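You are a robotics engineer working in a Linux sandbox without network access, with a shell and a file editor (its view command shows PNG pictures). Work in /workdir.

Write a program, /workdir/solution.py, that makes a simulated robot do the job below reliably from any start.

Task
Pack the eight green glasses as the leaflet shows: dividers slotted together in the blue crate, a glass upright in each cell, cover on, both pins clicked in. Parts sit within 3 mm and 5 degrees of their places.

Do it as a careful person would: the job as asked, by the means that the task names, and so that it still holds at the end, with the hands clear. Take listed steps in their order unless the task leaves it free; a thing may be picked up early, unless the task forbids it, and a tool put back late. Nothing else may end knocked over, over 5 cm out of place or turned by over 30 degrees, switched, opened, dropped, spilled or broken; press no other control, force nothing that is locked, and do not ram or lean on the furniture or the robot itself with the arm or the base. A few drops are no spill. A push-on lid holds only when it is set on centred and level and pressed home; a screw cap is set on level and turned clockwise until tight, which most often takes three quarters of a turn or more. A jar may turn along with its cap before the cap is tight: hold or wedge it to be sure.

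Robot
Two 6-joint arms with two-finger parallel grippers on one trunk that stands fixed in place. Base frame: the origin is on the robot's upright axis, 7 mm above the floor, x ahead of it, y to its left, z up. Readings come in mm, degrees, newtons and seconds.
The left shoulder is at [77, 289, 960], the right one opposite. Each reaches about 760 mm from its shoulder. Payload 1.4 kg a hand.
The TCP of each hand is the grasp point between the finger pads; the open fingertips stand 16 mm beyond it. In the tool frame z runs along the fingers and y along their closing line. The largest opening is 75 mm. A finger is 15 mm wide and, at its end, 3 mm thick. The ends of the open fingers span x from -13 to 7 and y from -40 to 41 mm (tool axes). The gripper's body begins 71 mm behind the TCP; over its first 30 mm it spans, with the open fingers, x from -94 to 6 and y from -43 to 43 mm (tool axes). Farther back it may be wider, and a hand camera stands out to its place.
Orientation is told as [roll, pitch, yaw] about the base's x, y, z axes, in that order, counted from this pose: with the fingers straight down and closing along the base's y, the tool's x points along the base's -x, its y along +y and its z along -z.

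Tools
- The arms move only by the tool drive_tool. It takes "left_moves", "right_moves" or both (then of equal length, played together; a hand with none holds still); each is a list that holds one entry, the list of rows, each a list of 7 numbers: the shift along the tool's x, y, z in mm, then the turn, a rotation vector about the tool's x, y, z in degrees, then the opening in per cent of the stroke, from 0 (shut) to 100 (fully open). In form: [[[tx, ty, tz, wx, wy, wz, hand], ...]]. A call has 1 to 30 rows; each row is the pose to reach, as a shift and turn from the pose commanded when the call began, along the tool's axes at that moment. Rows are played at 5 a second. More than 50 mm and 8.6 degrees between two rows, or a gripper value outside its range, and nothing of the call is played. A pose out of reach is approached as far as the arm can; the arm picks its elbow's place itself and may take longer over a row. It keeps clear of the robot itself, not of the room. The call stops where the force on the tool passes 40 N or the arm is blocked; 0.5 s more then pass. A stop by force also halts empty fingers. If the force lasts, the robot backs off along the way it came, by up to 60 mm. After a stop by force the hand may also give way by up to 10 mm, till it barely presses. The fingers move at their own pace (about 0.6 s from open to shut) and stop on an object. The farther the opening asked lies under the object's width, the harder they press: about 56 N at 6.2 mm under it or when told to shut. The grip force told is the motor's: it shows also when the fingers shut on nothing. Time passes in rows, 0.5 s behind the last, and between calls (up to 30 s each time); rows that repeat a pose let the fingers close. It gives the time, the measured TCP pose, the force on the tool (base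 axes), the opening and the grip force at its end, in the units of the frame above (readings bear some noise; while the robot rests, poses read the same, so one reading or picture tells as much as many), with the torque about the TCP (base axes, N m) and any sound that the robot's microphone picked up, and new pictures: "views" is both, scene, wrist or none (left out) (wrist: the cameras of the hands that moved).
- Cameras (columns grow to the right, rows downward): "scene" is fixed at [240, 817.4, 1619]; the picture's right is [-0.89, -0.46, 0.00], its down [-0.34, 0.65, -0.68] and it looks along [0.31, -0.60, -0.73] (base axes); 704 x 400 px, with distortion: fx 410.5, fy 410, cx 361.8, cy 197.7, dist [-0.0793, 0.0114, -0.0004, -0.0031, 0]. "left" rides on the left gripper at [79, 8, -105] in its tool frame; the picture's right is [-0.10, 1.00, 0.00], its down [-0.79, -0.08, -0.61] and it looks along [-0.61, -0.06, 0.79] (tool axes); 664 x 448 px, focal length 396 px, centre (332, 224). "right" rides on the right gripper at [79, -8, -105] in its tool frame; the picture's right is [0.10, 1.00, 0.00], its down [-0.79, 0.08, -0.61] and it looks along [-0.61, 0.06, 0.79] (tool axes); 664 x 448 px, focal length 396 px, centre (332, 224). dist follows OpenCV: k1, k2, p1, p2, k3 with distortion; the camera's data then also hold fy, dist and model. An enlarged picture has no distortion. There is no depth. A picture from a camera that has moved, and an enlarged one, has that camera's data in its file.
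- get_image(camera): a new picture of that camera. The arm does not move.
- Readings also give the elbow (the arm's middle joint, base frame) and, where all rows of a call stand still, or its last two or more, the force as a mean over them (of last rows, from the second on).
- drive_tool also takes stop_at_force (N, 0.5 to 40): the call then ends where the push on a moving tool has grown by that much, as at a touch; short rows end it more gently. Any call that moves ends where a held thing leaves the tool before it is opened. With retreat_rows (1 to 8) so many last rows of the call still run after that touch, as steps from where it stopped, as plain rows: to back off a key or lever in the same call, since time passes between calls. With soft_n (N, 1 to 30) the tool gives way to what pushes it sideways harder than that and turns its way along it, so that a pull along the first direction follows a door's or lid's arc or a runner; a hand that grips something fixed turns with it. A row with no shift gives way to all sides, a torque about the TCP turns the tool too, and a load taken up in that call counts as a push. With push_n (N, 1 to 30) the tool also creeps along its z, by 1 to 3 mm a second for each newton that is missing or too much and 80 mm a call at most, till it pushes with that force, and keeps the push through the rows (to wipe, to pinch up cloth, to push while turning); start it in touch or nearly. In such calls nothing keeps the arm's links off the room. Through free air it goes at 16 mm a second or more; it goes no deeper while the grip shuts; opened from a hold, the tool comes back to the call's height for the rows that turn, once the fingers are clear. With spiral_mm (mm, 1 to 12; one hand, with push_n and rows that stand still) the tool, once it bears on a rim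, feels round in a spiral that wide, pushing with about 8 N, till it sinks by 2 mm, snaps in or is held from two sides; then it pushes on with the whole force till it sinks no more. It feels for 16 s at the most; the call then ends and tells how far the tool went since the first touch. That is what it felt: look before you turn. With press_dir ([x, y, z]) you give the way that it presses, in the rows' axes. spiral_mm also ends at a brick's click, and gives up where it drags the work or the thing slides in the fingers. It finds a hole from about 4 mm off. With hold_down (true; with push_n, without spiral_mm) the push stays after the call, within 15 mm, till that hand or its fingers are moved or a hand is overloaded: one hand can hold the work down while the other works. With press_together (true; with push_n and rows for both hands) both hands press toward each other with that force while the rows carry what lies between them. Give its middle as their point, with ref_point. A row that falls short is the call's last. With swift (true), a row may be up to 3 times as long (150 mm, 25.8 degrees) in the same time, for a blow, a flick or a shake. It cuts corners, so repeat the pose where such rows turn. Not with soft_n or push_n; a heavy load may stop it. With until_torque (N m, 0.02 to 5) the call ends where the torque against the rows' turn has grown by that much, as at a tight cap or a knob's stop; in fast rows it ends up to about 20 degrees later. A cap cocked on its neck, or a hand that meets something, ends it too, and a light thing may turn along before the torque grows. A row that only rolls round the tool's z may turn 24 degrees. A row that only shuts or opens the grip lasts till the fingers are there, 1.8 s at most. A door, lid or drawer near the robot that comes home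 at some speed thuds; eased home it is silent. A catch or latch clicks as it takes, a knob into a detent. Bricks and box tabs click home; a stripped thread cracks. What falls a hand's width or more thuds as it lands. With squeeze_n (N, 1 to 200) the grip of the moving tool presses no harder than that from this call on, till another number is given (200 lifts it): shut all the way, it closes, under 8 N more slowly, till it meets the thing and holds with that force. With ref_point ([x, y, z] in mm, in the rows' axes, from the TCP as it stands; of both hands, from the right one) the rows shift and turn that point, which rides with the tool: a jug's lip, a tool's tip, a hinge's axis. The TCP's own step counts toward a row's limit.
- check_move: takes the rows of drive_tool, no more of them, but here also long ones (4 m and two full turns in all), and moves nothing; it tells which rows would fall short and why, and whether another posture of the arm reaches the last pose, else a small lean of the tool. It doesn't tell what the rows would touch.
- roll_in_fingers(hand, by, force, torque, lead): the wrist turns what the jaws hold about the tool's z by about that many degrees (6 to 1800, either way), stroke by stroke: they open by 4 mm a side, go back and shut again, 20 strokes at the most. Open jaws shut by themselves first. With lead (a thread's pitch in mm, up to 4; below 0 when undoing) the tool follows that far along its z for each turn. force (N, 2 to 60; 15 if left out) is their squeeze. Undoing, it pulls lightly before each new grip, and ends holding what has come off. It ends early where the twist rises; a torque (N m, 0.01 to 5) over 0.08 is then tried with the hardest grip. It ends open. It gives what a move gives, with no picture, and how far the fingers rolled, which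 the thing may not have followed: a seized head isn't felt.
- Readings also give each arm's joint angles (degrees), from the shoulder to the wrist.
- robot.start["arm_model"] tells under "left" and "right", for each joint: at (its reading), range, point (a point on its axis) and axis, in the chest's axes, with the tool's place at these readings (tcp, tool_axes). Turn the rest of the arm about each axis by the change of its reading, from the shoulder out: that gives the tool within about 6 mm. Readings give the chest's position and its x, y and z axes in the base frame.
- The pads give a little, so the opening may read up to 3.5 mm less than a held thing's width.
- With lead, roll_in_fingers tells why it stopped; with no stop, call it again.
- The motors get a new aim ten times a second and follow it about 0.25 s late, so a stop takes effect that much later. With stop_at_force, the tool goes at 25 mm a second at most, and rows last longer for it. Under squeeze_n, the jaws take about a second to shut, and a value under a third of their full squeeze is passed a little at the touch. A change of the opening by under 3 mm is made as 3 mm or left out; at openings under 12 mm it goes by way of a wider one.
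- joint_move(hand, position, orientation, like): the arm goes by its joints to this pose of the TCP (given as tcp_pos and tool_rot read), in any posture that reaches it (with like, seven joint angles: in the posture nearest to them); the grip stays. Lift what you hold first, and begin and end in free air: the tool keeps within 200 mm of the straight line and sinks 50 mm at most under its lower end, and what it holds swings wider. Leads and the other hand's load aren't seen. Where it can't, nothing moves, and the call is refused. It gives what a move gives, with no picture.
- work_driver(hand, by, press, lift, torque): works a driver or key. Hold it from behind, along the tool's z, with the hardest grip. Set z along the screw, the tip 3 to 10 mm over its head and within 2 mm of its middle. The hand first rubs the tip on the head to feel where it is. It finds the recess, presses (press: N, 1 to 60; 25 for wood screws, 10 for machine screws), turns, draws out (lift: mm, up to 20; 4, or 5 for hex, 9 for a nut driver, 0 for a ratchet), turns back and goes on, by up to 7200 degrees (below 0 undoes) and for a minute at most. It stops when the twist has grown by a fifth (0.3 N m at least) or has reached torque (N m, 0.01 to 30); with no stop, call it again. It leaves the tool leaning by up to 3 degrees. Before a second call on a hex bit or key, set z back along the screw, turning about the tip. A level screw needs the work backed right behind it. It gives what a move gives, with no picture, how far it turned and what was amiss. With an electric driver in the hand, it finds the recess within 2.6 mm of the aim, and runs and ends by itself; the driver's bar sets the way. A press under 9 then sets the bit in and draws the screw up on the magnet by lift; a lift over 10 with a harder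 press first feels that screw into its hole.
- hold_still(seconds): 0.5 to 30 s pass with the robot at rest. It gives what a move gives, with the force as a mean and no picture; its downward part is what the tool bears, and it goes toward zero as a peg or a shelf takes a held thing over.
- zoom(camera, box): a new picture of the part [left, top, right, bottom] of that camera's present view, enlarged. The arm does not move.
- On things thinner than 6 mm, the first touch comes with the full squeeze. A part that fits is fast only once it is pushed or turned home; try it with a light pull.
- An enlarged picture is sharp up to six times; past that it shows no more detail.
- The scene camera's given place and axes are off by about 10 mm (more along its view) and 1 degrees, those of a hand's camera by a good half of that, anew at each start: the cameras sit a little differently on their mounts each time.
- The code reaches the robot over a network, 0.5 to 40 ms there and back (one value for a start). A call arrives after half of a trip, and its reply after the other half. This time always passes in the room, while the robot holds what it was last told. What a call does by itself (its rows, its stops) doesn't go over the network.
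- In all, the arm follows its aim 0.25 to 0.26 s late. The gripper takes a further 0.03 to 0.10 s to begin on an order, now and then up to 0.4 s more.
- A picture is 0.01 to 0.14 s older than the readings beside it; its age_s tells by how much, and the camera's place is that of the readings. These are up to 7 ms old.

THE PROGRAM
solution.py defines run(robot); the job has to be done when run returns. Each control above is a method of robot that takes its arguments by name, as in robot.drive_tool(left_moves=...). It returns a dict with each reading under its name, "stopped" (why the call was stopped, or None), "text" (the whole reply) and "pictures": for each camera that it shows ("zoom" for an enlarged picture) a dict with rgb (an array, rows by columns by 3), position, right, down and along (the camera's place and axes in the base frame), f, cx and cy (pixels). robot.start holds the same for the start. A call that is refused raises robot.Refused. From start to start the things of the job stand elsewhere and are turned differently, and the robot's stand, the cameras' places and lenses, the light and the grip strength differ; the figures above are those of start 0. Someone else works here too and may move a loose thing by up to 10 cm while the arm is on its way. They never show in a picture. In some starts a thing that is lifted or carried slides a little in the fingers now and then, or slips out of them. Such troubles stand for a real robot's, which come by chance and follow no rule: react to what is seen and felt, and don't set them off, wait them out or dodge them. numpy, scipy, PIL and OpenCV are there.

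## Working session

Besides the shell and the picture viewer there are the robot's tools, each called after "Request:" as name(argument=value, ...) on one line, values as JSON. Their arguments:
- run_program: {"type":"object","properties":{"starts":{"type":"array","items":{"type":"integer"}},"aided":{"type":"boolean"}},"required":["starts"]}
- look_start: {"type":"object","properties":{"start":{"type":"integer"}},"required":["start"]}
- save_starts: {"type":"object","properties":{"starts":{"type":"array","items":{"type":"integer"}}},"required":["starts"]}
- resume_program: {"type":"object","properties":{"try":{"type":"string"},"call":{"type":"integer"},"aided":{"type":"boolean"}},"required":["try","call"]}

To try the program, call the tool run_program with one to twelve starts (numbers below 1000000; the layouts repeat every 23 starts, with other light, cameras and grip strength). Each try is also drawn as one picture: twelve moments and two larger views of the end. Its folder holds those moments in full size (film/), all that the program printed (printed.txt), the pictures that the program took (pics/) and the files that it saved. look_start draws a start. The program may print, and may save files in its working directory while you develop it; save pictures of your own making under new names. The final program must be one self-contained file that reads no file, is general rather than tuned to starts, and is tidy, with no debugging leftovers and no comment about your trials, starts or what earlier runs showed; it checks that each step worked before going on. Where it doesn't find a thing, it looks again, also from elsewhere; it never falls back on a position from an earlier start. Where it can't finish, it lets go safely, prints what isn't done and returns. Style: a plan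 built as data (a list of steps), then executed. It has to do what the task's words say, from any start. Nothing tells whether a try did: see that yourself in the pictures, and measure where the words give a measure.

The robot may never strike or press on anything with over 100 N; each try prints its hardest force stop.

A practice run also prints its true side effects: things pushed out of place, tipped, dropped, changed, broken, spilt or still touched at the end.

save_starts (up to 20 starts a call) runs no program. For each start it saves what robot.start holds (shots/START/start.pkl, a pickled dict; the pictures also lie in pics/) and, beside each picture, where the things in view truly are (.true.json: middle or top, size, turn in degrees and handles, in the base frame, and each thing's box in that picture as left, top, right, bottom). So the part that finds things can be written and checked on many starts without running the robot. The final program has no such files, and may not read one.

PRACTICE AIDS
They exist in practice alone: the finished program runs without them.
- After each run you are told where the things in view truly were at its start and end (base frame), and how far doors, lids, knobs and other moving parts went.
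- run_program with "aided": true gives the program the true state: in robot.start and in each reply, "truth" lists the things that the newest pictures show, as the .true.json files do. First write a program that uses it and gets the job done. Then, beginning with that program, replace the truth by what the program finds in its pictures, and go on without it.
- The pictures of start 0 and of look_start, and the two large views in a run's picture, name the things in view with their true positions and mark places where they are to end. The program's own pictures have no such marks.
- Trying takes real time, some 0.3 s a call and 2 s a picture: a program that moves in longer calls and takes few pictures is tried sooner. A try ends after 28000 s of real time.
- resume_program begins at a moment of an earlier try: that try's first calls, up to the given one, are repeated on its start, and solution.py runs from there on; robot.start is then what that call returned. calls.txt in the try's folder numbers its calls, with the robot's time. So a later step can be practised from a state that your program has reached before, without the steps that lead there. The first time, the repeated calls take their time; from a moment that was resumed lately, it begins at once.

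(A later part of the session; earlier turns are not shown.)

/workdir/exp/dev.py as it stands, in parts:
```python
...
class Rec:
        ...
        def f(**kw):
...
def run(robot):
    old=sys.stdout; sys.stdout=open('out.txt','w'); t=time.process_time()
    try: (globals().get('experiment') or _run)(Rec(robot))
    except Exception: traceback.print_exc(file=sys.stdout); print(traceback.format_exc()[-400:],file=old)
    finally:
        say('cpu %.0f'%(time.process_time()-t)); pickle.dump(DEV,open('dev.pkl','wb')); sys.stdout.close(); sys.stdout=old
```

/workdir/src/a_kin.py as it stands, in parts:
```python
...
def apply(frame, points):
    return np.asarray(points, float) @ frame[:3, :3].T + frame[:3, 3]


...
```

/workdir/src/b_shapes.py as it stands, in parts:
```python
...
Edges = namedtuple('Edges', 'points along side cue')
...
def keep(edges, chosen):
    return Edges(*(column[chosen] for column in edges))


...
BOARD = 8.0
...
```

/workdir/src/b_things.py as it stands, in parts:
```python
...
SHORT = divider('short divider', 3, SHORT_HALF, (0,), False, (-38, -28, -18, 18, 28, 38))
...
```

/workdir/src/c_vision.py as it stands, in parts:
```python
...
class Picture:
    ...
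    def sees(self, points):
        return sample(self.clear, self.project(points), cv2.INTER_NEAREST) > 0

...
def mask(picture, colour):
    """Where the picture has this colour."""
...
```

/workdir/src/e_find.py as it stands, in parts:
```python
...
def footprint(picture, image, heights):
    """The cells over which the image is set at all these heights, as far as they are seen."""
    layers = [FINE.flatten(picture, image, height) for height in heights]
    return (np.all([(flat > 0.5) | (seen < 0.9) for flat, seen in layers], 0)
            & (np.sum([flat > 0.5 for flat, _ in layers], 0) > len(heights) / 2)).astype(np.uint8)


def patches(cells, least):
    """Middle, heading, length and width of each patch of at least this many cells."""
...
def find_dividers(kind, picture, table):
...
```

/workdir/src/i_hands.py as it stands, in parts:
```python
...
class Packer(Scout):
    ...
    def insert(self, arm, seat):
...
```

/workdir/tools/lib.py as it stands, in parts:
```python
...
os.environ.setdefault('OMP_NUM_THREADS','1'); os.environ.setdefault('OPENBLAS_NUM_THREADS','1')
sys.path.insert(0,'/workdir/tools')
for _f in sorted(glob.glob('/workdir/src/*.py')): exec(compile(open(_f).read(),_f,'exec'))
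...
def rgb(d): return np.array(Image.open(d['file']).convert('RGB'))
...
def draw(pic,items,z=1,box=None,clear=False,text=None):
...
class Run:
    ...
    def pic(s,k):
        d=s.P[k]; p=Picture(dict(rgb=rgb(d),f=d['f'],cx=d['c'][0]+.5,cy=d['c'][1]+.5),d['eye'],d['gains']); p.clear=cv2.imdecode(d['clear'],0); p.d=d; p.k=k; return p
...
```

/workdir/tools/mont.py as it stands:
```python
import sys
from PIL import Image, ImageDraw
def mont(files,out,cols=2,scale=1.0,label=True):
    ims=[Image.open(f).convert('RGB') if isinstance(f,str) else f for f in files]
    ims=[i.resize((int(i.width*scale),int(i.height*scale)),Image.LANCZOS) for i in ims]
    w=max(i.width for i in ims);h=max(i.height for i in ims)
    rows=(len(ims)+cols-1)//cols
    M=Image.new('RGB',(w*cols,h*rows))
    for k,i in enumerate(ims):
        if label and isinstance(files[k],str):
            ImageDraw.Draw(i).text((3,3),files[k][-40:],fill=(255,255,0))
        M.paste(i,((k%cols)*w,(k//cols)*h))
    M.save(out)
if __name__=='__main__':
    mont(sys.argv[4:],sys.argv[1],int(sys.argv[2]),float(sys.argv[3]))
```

Request:
run_program(starts=[3,10,2], aided=true)

```text
start 3: the program ran to its end; ended at 326 s after 218 calls; force stops 0; side effects: divider is still touched; picture: runs/015_start3/film.png
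truly, at the start (base frame, mm): blue glass crate middle [387.0, 21.0, 766.0], turned 82.0 degrees; long divider middle [383.0, 391.0, 771.0], turned 7.0 degrees; short divider middle [453.0, 442.0, 771.0], turned 7.0 degrees; short divider middle [304.0, 425.0, 771.0], turned 7.0 degrees; short divider middle [374.0, 475.0, 771.0], turned 7.0 degrees; green dessert glass middle [551.0, -202.0, 784.0], turned -85.0 degrees; green dessert glass middle [576.0, -270.0, 784.0], turned 175.0 degrees; green dessert glass middle [619.0, -353.0, 780.0], turned -62.0 degrees; green dessert glass middle [471.0, -209.0, 784.0], turned -85.0 degrees; green dessert glass middle [477.0, -288.0, 784.0], turned -85.0 degrees; green dessert glass middle [484.0, -368.0, 784.0], turned -85.0 degrees; green dessert glass middle [391.0, -215.0, 784.0], turned -85.0 degrees; green dessert glass middle [358.0, -302.0, 784.0], turned -29.0 degrees; clear crate cover middle [394.0, 296.0, 783.0], turned 7.0 degrees; red locking pin middle [550.0, -349.0, 760.0], turned 12.0 degrees; red locking pin middle [348.0, -406.0, 760.0], turned -136.0 degrees
truly, at the end (base frame, mm): blue glass crate middle [387.0, 21.0, 766.0], turned 82.0 degrees; long divider middle [387.0, 21.0, 767.0], turned -98.0 degrees; short divider middle [378.0, -42.0, 767.0], turned -8.0 degrees; short divider middle [405.0, 84.0, 808.0], turned -8.0 degrees; short divider middle [374.0, 475.0, 771.0], turned 7.0 degrees; green dessert glass middle [551.0, -202.0, 784.0], turned -85.0 degrees; green dessert glass middle [619.0, -353.0, 780.0], turned -62.0 degrees; green dessert glass middle [471.0, -209.0, 784.0], turned -85.0 degrees; green dessert glass middle [477.0, -288.0, 784.0], turned -85.0 degrees;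 green dessert glass middle [391.0, -215.0, 784.0], turned -85.0 degrees; green dessert glass middle [358.0, -302.0, 784.0], turned -29.0 degrees; clear crate cover middle [394.0, 296.0, 783.0], turned 7.0 degrees; divider board middle [387.0, 362.0, 753.0], turned -83.0 degrees; teal t-shirt middle [709.0, 43.0, 786.0], its own corners (two of the hem, then the upper outer ends) [[616.0, 25.0, 746.0], [718.0, 63.0, 744.0], [643.0, -94.0, 754.0], [634.0, 95.0, 744.0]], the middle of its top edge [823.0, 22.0, 747.0], 12% lying open; glass board middle [462.0, -290.0, 755.0], turned -85.0 degrees
le "solution.py", line 1679, in carry
    self.insert(arm, seats[where] @ kind.twins[move.goal_twin])
    ~~~~~~~~~~~^^^^^^^^^^^^^^^^^^^^^^^^^^^^^^^^^^^^^^^^^^^^^^^^
  File "solution.py", line 1776, in new
    r=old(self,*a,**k)
  File "solution.py", line 1649, in insert
    raise Trouble(f'the {kind.name} does not go into its seat')
<run_path>.Trouble: the short divider does not go into its seat

start 10: the program ran to its end; ended at 623 s after 441 calls; force stops 0; side effects: crate cover is still touched; picture: runs/015_start10/film.png
truly, at the start (base frame, mm): blue glass crate middle [426.0, 0.0, 760.0], turned 93.0 degrees; long divider middle [392.0, 373.0, 765.0], turned 5.0 degrees; short divider middle [463.0, 422.0, 765.0], turned 5.0 degrees; short divider middle [313.0, 408.0, 765.0], turned 5.0 degrees; short divider middle [384.0, 457.0, 765.0], turned 5.0 degrees; green dessert glass middle [598.0, -220.0, 778.0], turned -45.0 degrees; green dessert glass middle [584.0, -299.0, 778.0], turned -82.0 degrees; green dessert glass middle [603.0, -384.0, 778.0], turned 93.0 degrees; green dessert glass middle [494.0, -230.0, 778.0], turned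 -82.0 degrees; green dessert glass middle [504.0, -309.0, 778.0], turned -82.0 degrees; green dessert glass middle [527.0, -410.0, 778.0], turned 51.0 degrees; green dessert glass middle [425.0, -287.0, 778.0], turned 10.0 degrees; green dessert glass middle [341.0, -315.0, 776.0], turned -136.0 degrees; clear crate cover middle [401.0, 277.0, 778.0], turned 5.0 degrees; red locking pin middle [456.0, -397.0, 767.0], turned -82.0 degrees; red locking pin middle [432.0, -344.0, 755.0], turned -63.0 degrees
truly, at the end (base frame, mm): blue glass crate middle [426.0, 1.0, 760.0], turned 93.0 degrees; long divider middle [426.0, 1.0, 761.0], turned -87.0 degrees; short divider middle [429.0, -63.0, 761.0], turned 3.0 degrees; short divider middle [423.0, 65.0, 761.0], turned 2.0 degrees; short divider middle [426.0, 0.0, 761.0], turned 3.0 degrees; green dessert glass middle [451.0, 97.0, 774.0], turned -12.0 degrees; green dessert glass middle [390.0, 94.0, 774.0], turned -41.0 degrees; green dessert glass middle [454.0, 34.0, 774.0], turned 141.0 degrees; green dessert glass middle [457.0, -30.0, 774.0], turned -46.0 degrees; green dessert glass middle [393.0, 30.0, 774.0], turned -41.0 degrees; green dessert glass middle [459.0, -94.0, 774.0], turned 26.0 degrees; green dessert glass middle [395.0, -34.0, 774.0], turned 49.0 degrees; green dessert glass middle [400.0, -98.0, 774.0], turned 179.0 degrees; clear crate cover middle [360.0, 5.0, 861.0], turned -87.0 degrees; divider board middle [395.0, 343.0, 747.0], turned -85.0 degrees; glass board middle [490.0, -311.0, 750.0], turned -82.0 degrees
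    r=old(self,*a,**k)
  File "solution.py", line 1679, in carry
    self.insert(arm, seats[where] @ kind.twins[move.goal_twin])
    ~~~~~~~~~~~^^^^^^^^^^^^^^^^^^^^^^^^^^^^^^^^^^^^^^^^^^^^^^^^
  File "solution.py", line 1776, in new
    r=old(self,*a,**k)
  File "solution.py", line 1632, in insert
    raise Trouble('the crate is not where it was')
<run_path>.Trouble: the crate is not where it was

start 2: the program ran to its end; ended at 176 s after 95 calls; force stops 0; side effects: glass crate is still touched; picture: runs/015_start2/film.png
truly, at the start (base frame, mm): blue glass crate middle [444.0, 17.0, 768.0], turned 1.0 degrees; long divider middle [444.0, 423.0, 773.0], turned 7.0 degrees; short divider middle [514.0, 473.0, 773.0], turned 7.0 degrees; short divider middle [365.0, 456.0, 773.0], turned 7.0 degrees; short divider middle [435.0, 507.0, 773.0], turned 7.0 degrees; green dessert glass middle [516.0, -111.0, 778.0], turned -133.0 degrees; green dessert glass middle [584.0, -268.0, 786.0], turned -84.0 degrees; green dessert glass middle [629.0, -361.0, 786.0], turned 2.0 degrees; green dessert glass middle [501.0, -216.0, 786.0], turned -134.0 degrees; green dessert glass middle [517.0, -316.0, 786.0], turned 140.0 degrees; green dessert glass middle [343.0, -309.0, 783.0], turned -1.0 degrees; green dessert glass middle [386.0, -186.0, 786.0], turned 122.0 degrees; green dessert glass middle [425.0, -285.0, 786.0], turned -84.0 degrees; clear crate cover middle [455.0, 328.0, 786.0], turned 7.0 degrees; red locking pin middle [521.0, -380.0, 763.0], turned 12.0 degrees; red locking pin middle [441.0, -391.0, 763.0], turned -132.0 degrees
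truly, at the end (base frame, mm): blue glass crate middle [449.0, 21.0, 794.0], turned 5.0 degrees; long divider middle [444.0, 423.0, 773.0], turned 7.0 degrees; short divider middle [514.0, 473.0, 773.0], turned 7.0 degrees; short divider middle [365.0, 456.0, 773.0], turned 7.0 degrees; short divider middle [435.0, 507.0, 773.0], turned 7.0 degrees; green dessert glass middle [516.0, -111.0, 778.0], turned -133.0 degrees; green dessert glass middle [584.0, -268.0, 786.0], turned -84.0 degrees; green dessert glass middle [629.0, -361.0, 786.0], turned 2.0 degrees; green dessert glass middle [501.0, -216.0, 786.0], turned -134.0 degrees; green dessert glass middle [517.0, -316.0, 786.0], turned 140.0 degrees; green dessert glass middle [343.0, -309.0, 783.0], turned -1.0 degrees; green dessert glass middle [386.0, -186.0, 786.0], turned 122.0 degrees; green dessert glass middle [425.0, -285.0, 786.0], turned -84.0 degrees; clear crate cover middle [455.0, 328.0, 786.0], turned 7.0 degrees; red locking pin middle [521.0, -380.0, 763.0], turned 12.0 degrees; red locking pin middle [441.0, -391.0, 763.0], turned -132.0 degrees
^^^^^^^^^^^^^^^^^^^^^^^^^^^
  File "solution.py", line 1776, in new
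    r=old(self,*a,**k)
  File "solution.py", line 1603, in take
    self.see_held(arm, arm.picture())
    ~~~~~~~~~~~~~^^^^^^^^^^^^^^^^^^^^
  File "solution.py", line 1581, in see_held
    raise Trouble(f'the {arm.held.kind.name} is not in the hand as it should be')
<run_path>.Trouble: the crate is not in the hand as it should be
```

```bash
cd /workdir && cut -c1-170 runs/015_start3/out.txt | head -90; grep -v "fit see" runs/015_start10/out.txt | cut -c1-150 | sed -n 28,56p; tail -32 runs/015_start10/out.txt | grep -v "^ " | cut -c1-150; grep -v "^ " runs/015_start2/out.txt | cut -c1-200
```

```text
[26 48s p10] cal left [373.   19.6 745.3] 81.5 [1.5 4.1 3.1 2.6 3.8 2.1 1.9 2.3 5.  3. ] [ 0.   0.   0.   0.3 -0.6  0.   0.2  0.1  2.9  0.9  1.   0.   0.   0.4 -0.3  1.3 
[50 93s p21] cal right [397.8  19.4 742.6] 81.4 [1.9 2.8 2.5 1.7 2.4 2.5 1.3 2.1 3.6 2.9] [-0.  -0.   0.  -0.4 -0.9  0.  -0.3  0.5 -2.8  1.   1.1  0.   0.   0.3 -0.4  0.9
[81 144s p34] CRATE_MOVE call 81 cpu 10 [('long ', 1), ('short', 3), ('cover', 1), ('glass', 8), ('pin', 2)]
[81 144s p34] crate_move -> None
[81 144s p34] CARRY long divider 1 call 81 cpu 16
[84 160s p35] TAKE left long divider [382.9 389.2 772.9] tilt 0 lean 0 cost 0.6 grip 21
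[86 164s p36]   fit see_thing 1.00 162 [ 1.2  2.5 -0.1  0.2  0.   0.2]
[89 167s p37]   fit see_thing 0.80 102 [-0.7 -1.3 -0.3  0.1  0.  -0.3]
[92 170s p38]   fit see_held 0.93 37 [-0.4  0.  -0.4  0.1  0.7  0.1]
[92 170s p38] take -> width 2.2 lag [ 0.4 -0.5 -0.3  0.2  0.1  0.2]
[94 174s p39]   fit see_held 0.93 37 [-0.   0.  -0.1  0.1  0.3  0. ]
[94 174s p39]   fit see_crate 0.86 120 [-0.4 -0.9 -0.3  0.1 -0.  -0. ]
[98 178s p40]   fit see_held 0.93 37 [ 0.1  0.  -0.1  0.1  0.3  0. ]
[98 178s p40]   fit see_crate 0.93 107 [ 0.  -0.4  0.1 -0.1  0.   0.1]
[101 181s p40] entered 28.923327780616084
[102 182s p40] down 0.8982191736905847
[103 184s p40] pressed 5 -0.48054421087062593
[108 189s p41] insert -> TRUE [array([-0.1,  1. ,  0. ,  0. ]), array([388.5, 138.4,   4. ,   0. ])]
[108 189s p41] CARRY short divider 3 call 108 cpu 17
[110 192s p42] CARRY short divider 3 call 110 cpu 17
[121 208s p47] CARRY short divider 3 call 121 cpu 17
[123 209s p48] CARRY short divider 3 call 123 cpu 17
[134 224s p53] TAKE left short divider [453.5 441.5 772.1] tilt 0 lean 5 cost 0.7 grip 52
[136 228s p54]   fit see_thing 0.87 47 [ 0.5  0.5  1.3  0.  -0.   0. ]
[139 231s p55]   fit see_thing 0.77 48 [-0.6 -0.4 -0.1  0.1 -0.  -0.1]
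[142 234s p56]   fit see_held 0.71 29 [-0.   0.1 -0.1  1.   0.2  0.1]
[142 234s p56] take -> width 2.2 lag [ 0.2 -0.4 -0.3  0.1  0.1  0. ]
[144 239s p57]   fit see_held 0.71 29 [-0.  -0.  -0.  -0.1 -0.1 -0. ]
[144 239s p57]   fit see_crate 0.96 233 [ 0.3  1.1 -0.2  0.   0.1 -0.1]
[148 243s p58]   fit see_held 0.71 29 [ 0.  0. -0.  0.  0. -0.]
[148 243s p58]   fit see_crate 0.86 100 [ 0.1 -0.3  0.4 -0.  -0.1 -0. ]
[156 249s p58] entered 28.510635817998747
[157 251s p58] down -0.23611660025186154
[158 252s p58] pressed 5 -0.6291011382365141
[163 258s p59] insert -> TRUE [array([0.4, 0.1, 0. , 0. ])]
[163 258s p59] CARRY short divider 2 call 163 cpu 18
[165 262s p60] CARRY short divider 2 call 165 cpu 19
[176 278s p65] CARRY short divider 2 call 176 cpu 19
[187 293s p70] TAKE left short divider [297.8 424.6 771.9] tilt 1 lean 1 cost 0.5 grip 51
[189 297s p71]   fit see_thing 0.85 47 [-1.7  0.1 -0.   0.   0.   0.1]
[192 300s p72]   fit see_thing 0.71 41 [-0.3 -0.9  0.1  0.1  0.  -0.2]
[195 303s p73]   fit see_held 0.71 24 [ 0.   0.  -0.2  0.7  0.3  0.3]
[195 303s p73] take -> width 2.2 lag [ 0.2 -0.4 -0.1  0.   0.   0.1]
[197 307s p74]   fit see_held 0.76 31 [ 0.   0.1 -0.   0.2  0.1 -0.1]
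[197 307s p74]   fit see_crate 0.96 243 [ 0.4  0.5 -0.5  0.  -0.  -0. ]
[201 311s p75]   fit see_held 0.76 31 [ 0.  0. -0.  0.  0. -0.]
[201 311s p75]   fit see_crate 0.93 107 [ 0.3 -0.6  0.5 -0.1  0.1  0.2]
[205 315s p75] entered 38.86391031181878
[207 316s p76]   fit see_held 0.76 31 [ 0.  -0.  -0.  -0.1  0.1  0. ]
[207 316s p76]   fit see_crate 0.88 101 [ 1.1  0.3  0.4  0.   0.  -0. ]
[208 317s p76] entered 38.50755132619242
[210 318s p77]   fit see_held 0.73 30 [ 0.   0.  -0.  -0.   0.1 -0. ]
[210 318s p77]   fit see_crate 0.90 103 [-0.5  0.1 -0.3 -0.  -0.  -0.1]
[211 320s p77] entered 38.41692494684663
[213 321s p78]   fit see_held 0.76 31 [ 0.  0. -0.  0.  0. -0.]
[213 321s p78]   fit see_crate 0.90 103 [-0.6  0.3 -0.6  0.  -0.1 -0.1]
[215 323s p78] entered 39.04420741320813
[217 325s p79]   fit see_held 0.68 23 [ 0.  -0.  -0.1 -0.   0.1 -0. ]
[217 325s p79]   fit see_crate 0.90 103 [ 0.2 -0.2 -0.   0.   0.   0. ]
[218 326s p79] entered 38.88605332510139
Traceback (most recent call last):
  File "solution.py", line 1805, in run
    try: (globals().get('experiment') or _run)(Rec(robot))
         ~~~~~~~~~~~~~~~~~~~~~~~~~~~~~~~~~~~~~^^^^^^^^^^^^
  File "solution.py", line 1724, in run
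    action(packer, *arguments)
    ~~~~~~^^^^^^^^^^^^^^^^^^^^
  File "solution.py", line 1689, in fill
    self.carry(kind, vacant)
    ~~~~~~~~~~^^^^^^^^^^^^^^
  File "solution.py", line 1776, in new
    r=old(self,*a,**k)
  File "solution.py", line 1679, in carry
    self.insert(arm, seats[where] @ kind.twins[move.goal_twin])
    ~~~~~~~~~~~^^^^^^^^^^^^^^^^^^^^^^^^^^^^^^^^^^^^^^^^^^^^^^^^
  File "solution.py", line 1776, in new
    r=old(self,*a,**k)
  File "solution.py", line 1649, in insert
    raise Trouble(f'the {kind.name} does not go into its seat')
<run_path>.Trouble: the short divider does not go into its seat
[218 326s p79] cpu 20
[183 279s p65] TAKE left short divider [469.7 427.6 765.2] tilt 0 lean 15 cost 1.1 grip 24
[193 291s p68] take -> width 2.2 lag [ 0.1 -0.6 -0.1  0.3 -0.   0. ]
[207 306s p70] entered 30.028544409306946
[208 307s p70] down -0.15840592569001188
[209 309s p70] pressed 5 -0.36995828407539477
[214 314s p71] insert -> TRUE [array([-0.1,  0.4,  0. ,  0. ])]
[214 314s p71] CARRY glass 8 call 214 cpu 14
[217 324s p72] TAKE right glass [ 433.7 -284.1  779.7] tilt 0 lean 10 cost 0.9 grip 8
[227 336s p75] take -> width 46.7 lag [-0.1 -0.6 -0.6  0.2 -0.1 -0.3]
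[240 350s p77] entered 26.157240803258333
[241 351s p77] down -0.0022011790579909984
[242 352s p77] pressed 5 -0.908029297789632
[247 357s p78] insert -> TRUE [array([-1.3,  2.8,  0. ,  0. ])]
[247 357s p78] CARRY glass 7 call 247 cpu 15
[249 360s p79] TAKE right glass [ 512.9 -309.1  779.8] tilt 0 lean 15 cost 0.9 grip 9
[257 372s p82] take -> width 47.4 lag [ 0.1 -0.8 -0.7  0.3  0.1 -0. ]
[264 381s p84] entered 29.000246662827962
[265 383s p84] down -0.1405103452698171
[266 385s p84] pressed 5 -0.6998585243262028
[271 390s p85] insert -> TRUE [array([-1.3,  1.4,  0. ,  0. ])]
[271 390s p85] CARRY glass 6 call 271 cpu 16
[273 393s p86] TAKE right glass [ 502.3 -229.9  779.4] tilt 0 lean 10 cost 0.9 grip 8
[281 404s p89] take -> width 47.4 lag [-0.1 -0.9 -0.4  0.2  0.1 -0.2]
[288 414s p91] entered 28.262332202674273
[289 415s p91] down 0.16069288784945712
[290 417s p91] pressed 5 -0.5828495243327083
[295 423s p92] insert -> TRUE [array([-0.6,  0.7,  0. ,  0. ])]
[295 423s p92] CARRY glass 5 call 295 cpu 17
[297 426s p93] TAKE right glass [ 349.1 -314.2  776.8] tilt 21 lean 6 cost 1.1 grip 3
[422 593s p127] down 0.2750189455725831
[423 595s p127] pressed 5 -1.4156949664739216
[428 600s p128] insert -> TRUE [array([-1.4,  0. ,  0. ,  0. ])]
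[428 600s p128] CARRY cover 1 call 428 cpu 22
[431 608s p129] TAKE left cover [408.1 280.4 777.3] tilt 0 lean 15 cost 0.8 grip 25
[433 612s p130]   fit see_thing 0.94 133 [ 2.   0.2 -0.5  1.1 -0.3  0. ]
[436 615s p131]   fit see_thing 0.78 108 [-0.7  0.5  0.3 -0.2  0.  -0.1]
[439 618s p132]   fit see_held 0.76 88 [-0.6 -0.5 -0.4  0.2  0.1 -0. ]
[439 618s p132] take -> width 13.8 lag [-0.1 -0.9 -0.3 -0.2 -0.2 -0. ]
[441 622s p133]   fit see_held 0.66 77 [ 0.1 -0.   0.1 -0.2  0.1  0. ]
[441 622s p133]   fit see_crate 1.00 7 [ 0.   1.1 -0.7 -0.   0.   0.1]
Traceback (most recent call last):
<run_path>.Trouble: the crate is not where it was
[441 622s p133] cpu 22
[26 43s p10] cal left [450.7  24.5 745.7] 2.0 [3.1 3.8 1.5 2.8 2.3 2.4 3.  4.1 2.  1.9] [-0.  -0.   0.   0.1 -0.1  0.  -0.5 -0.  -1.  -2.5  0.   0.   0.   0.3 -0.7  0.8 -0.3 -0.2  0.4  0.   0. ]
[52 86s p23] cal right [429.2  20.2 748.3] 1.3 [2.5 1.6 1.8 3.7 2.5 3.7 2.4 1.6 1.3 1. ] [-0.   0.   0.  -0.2 -0.8  0.   0.   0.3  3.6 -0.1  3.4  0.   0.   0.2 -0.4  1.2 -0.1  0.4 -0.4  0.1  0.1]
[84 141s p36] CRATE_MOVE call 84 cpu 10 [('long ', 1), ('short', 3), ('cover', 1), ('glass', 8), ('pin', 2)]
[84 141s p36] crate_move -> (Move(cost=np.float64(0.805888440113167), arm=np.int64(0), twin=np.int64(0), grip=np.int64(3), goal_twin=np.int64(1)), array([-67.8,   7.6,   0. ,   0. ,   0. ,  88.3]))
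[85 164s p36] TAKE left crate [440.   22.4 770. ] tilt 0 lean 0 cost 0.8 grip 3
[87 168s p37]   fit see_crate 0.88 137 [ 0.  -0.4 -0.2  0.  -0.1 -0. ]
[90 172s p38]   fit see_crate 0.41 31 [-0.   0.  -1.3  0.  -0.   0.3]
[95 176s p39]   fit see_held 0.39 27 [ 0.   0.1 -0.4  0.1  2.3 -0.5]
Traceback (most recent call last):
<run_path>.Trouble: the crate is not in the hand as it should be
[95 176s p39] cpu 23
```

```bash
cd /workdir && cat > tools/v.py <<'E'
"""v.py [-s scale] [-c cols] run:k[:l,t,r,b] ... : pictures with their logged fits"""
from lib import *
a=sys.argv[1:]; sc=1.; cols=3; raw=False
while a[0][0]=='-':
    if a[0]=='-s': sc=float(a[1]); a=a[2:]
    elif a[0]=='-c': cols=int(a[1]); a=a[2:]
    elif a[0]=='-r': raw=True; a=a[1:]
ims=[]; runs={}
for x in a:
    r,ks,*bx=x.split(':'); R=runs.get(r) or runs.setdefault(r,Run(r))
    for k in map(int,ks.split(',')):
        p=R.pic(k); bb=tuple(map(int,bx[0].split(','))) if bx else None
        items=[] if raw else [((lambda eye,e=Edges(**e):keep(e,p.sees(apply(f,e.points))) if False else e),f) for kk,who,e,f,g in R.D.get('fits',[]) if kk==k and len(e['cue'])]
        ims.append(draw(p,items,z=664/(bb[2]-bb[0]) if bb else 1,box=bb,text=f'{r}:{k}'))
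mont(ims,'view/a.png',min(cols,len(ims)),sc)
E
sed -i 's/print(traceback.format_exc()\[-400:\],file=old)/print(traceback.format_exc().split("\\n")[-2],file=old)/' exp/dev.py; python tools/v.py -s 0.9 3:42,60,75,77 10:133 2:38
```

```text
(no output)
```

View /workdir/view/a.png

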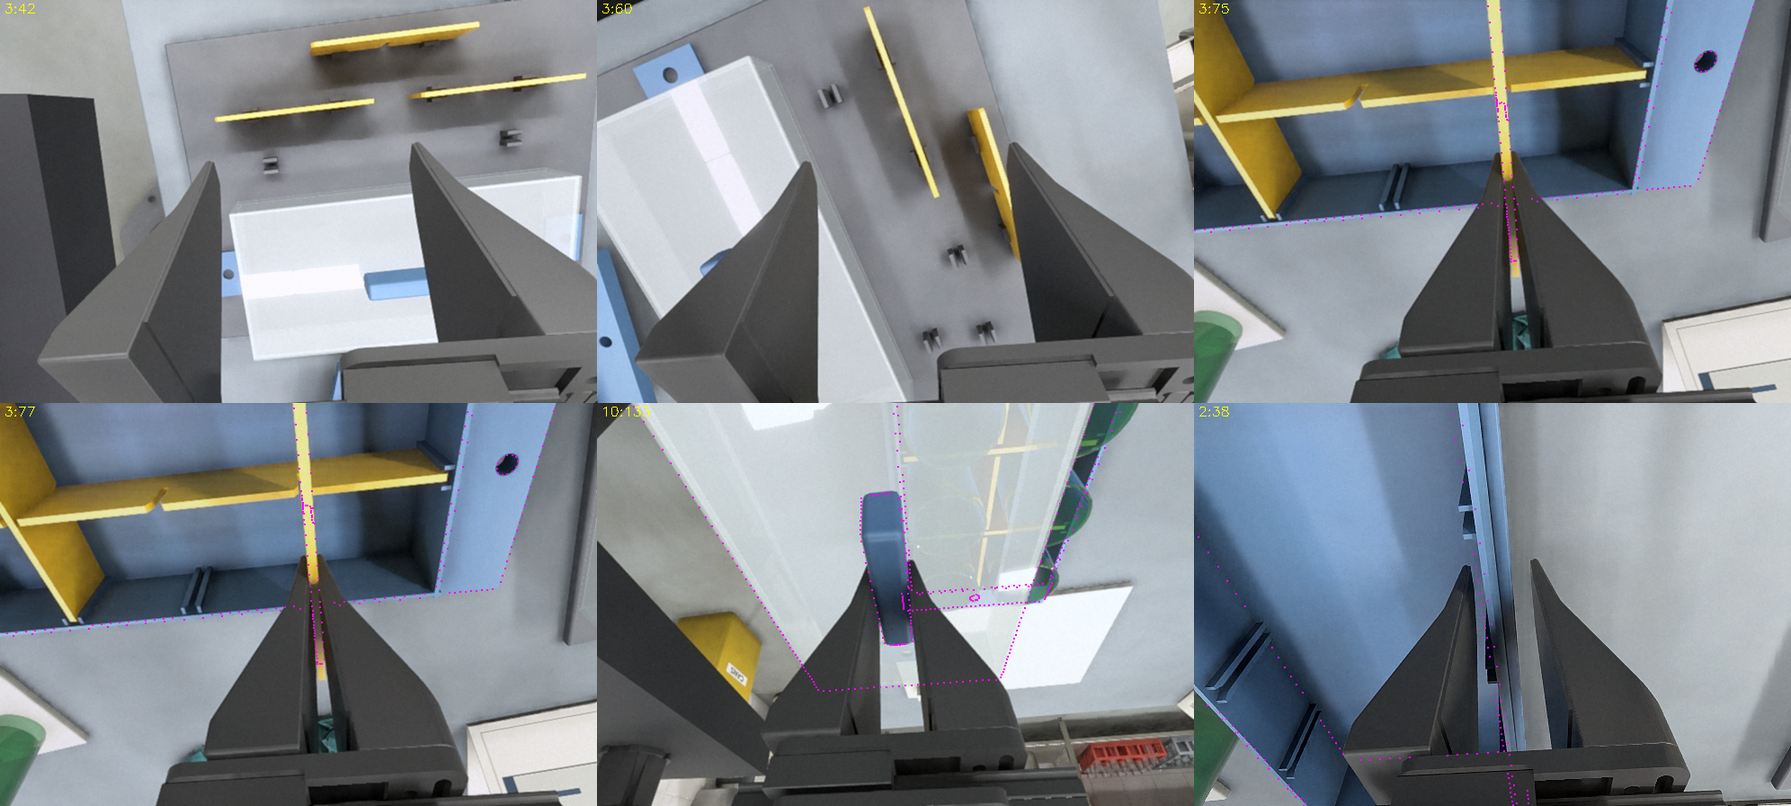

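```bash
cd /workdir && python - <<'E'
import sys; sys.path.insert(0,'/workdir/tools')
from lib import *
R=Run('3')
for k in (42,48,60,70,53):
    p=R.pic(k); table=744.
    yellow = cv2.dilate(mask(p, 'yellow'), np.ones((3, 3)))
    cells = cv2.dilate(footprint(p, yellow, table + BOARD + np.array([12, 24, 36])), np.ones((5, 5)))
    print(k,[(np.round(m),round(y),round(l),round(w)) for m,y,l,w in patches(cells,20)],[(f.frame[:3,3].round(1),round(f.share,2)) for f in find_dividers(SHORT,p,table)])
p=R.pic(42); print(p.rgb[112:126,330], p.gains)
mont([Image.fromarray(mask(R.pic(k),'yellow')*255).convert('RGB') for k in (42,60)]+[draw(R.pic(k),[],z=3,box=(225,0,446,149)) for k in (38,40)],'view/a.png',2,0.9)
E
```

```text
42 [(array([272., 422.]), 180, 16, 12), (array([328., 429.]), 180, 56, 14), (array([373., 474.]), 5, 119, 14), (array([405., 437.]), 180, 26, 10), (array([478., 442.]), 180, 8, 8)] [(array([373.8, 476.4, 752.8]), 0.86)]
48 [(array([271., 424.]), 8, 56, 14), (array([342., 431.]), 6, 45, 14), (array([353., 472.]), 180, 38, 12), (array([400., 478.]), 6, 45, 16), (array([419., 439.]), 5, 55, 15), (array([489., 447.]), 5, 51, 13)] []
60 [(array([272., 420.]), 180, 12, 8), (array([358., 473.]), 6, 93, 16), (array([346., 429.]), 11, 38, 13)] [(array([373.5, 475.9, 752.8]), 0.78)]
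70 [(array([273., 419.]), 180, 22, 10), (array([322., 426.]), 6, 65, 14), (array([377., 474.]), 7, 128, 15)] [(array([298.1, 424.9, 751.9]), 0.83), (array([374.3, 475.6, 753.7]), 0.84)]
53 [(array([375., 473.]), 7, 124, 13), (array([356., 430.]), 180, 24, 12), (array([422., 438.]), 180, 16, 12), (array([476., 444.]), 6, 78, 15)] [(array([374.5, 475.4, 753.2]), 0.83), (array([453.4, 441.5, 752.2]), 0.97)]
[[125 123 119]
 [121 119 114]
 [120 120 114]
 [121 119 114]
 [124 120 114]
 [126 121 108]
 [138 130 100]
 [191 180 119]
 [248 240 148]
 [255 252 141]
 [255 255 137]
 [255 255 142]
 [238 233 138]
 [153 145  88]] [0.99 0.98 1.03]
```

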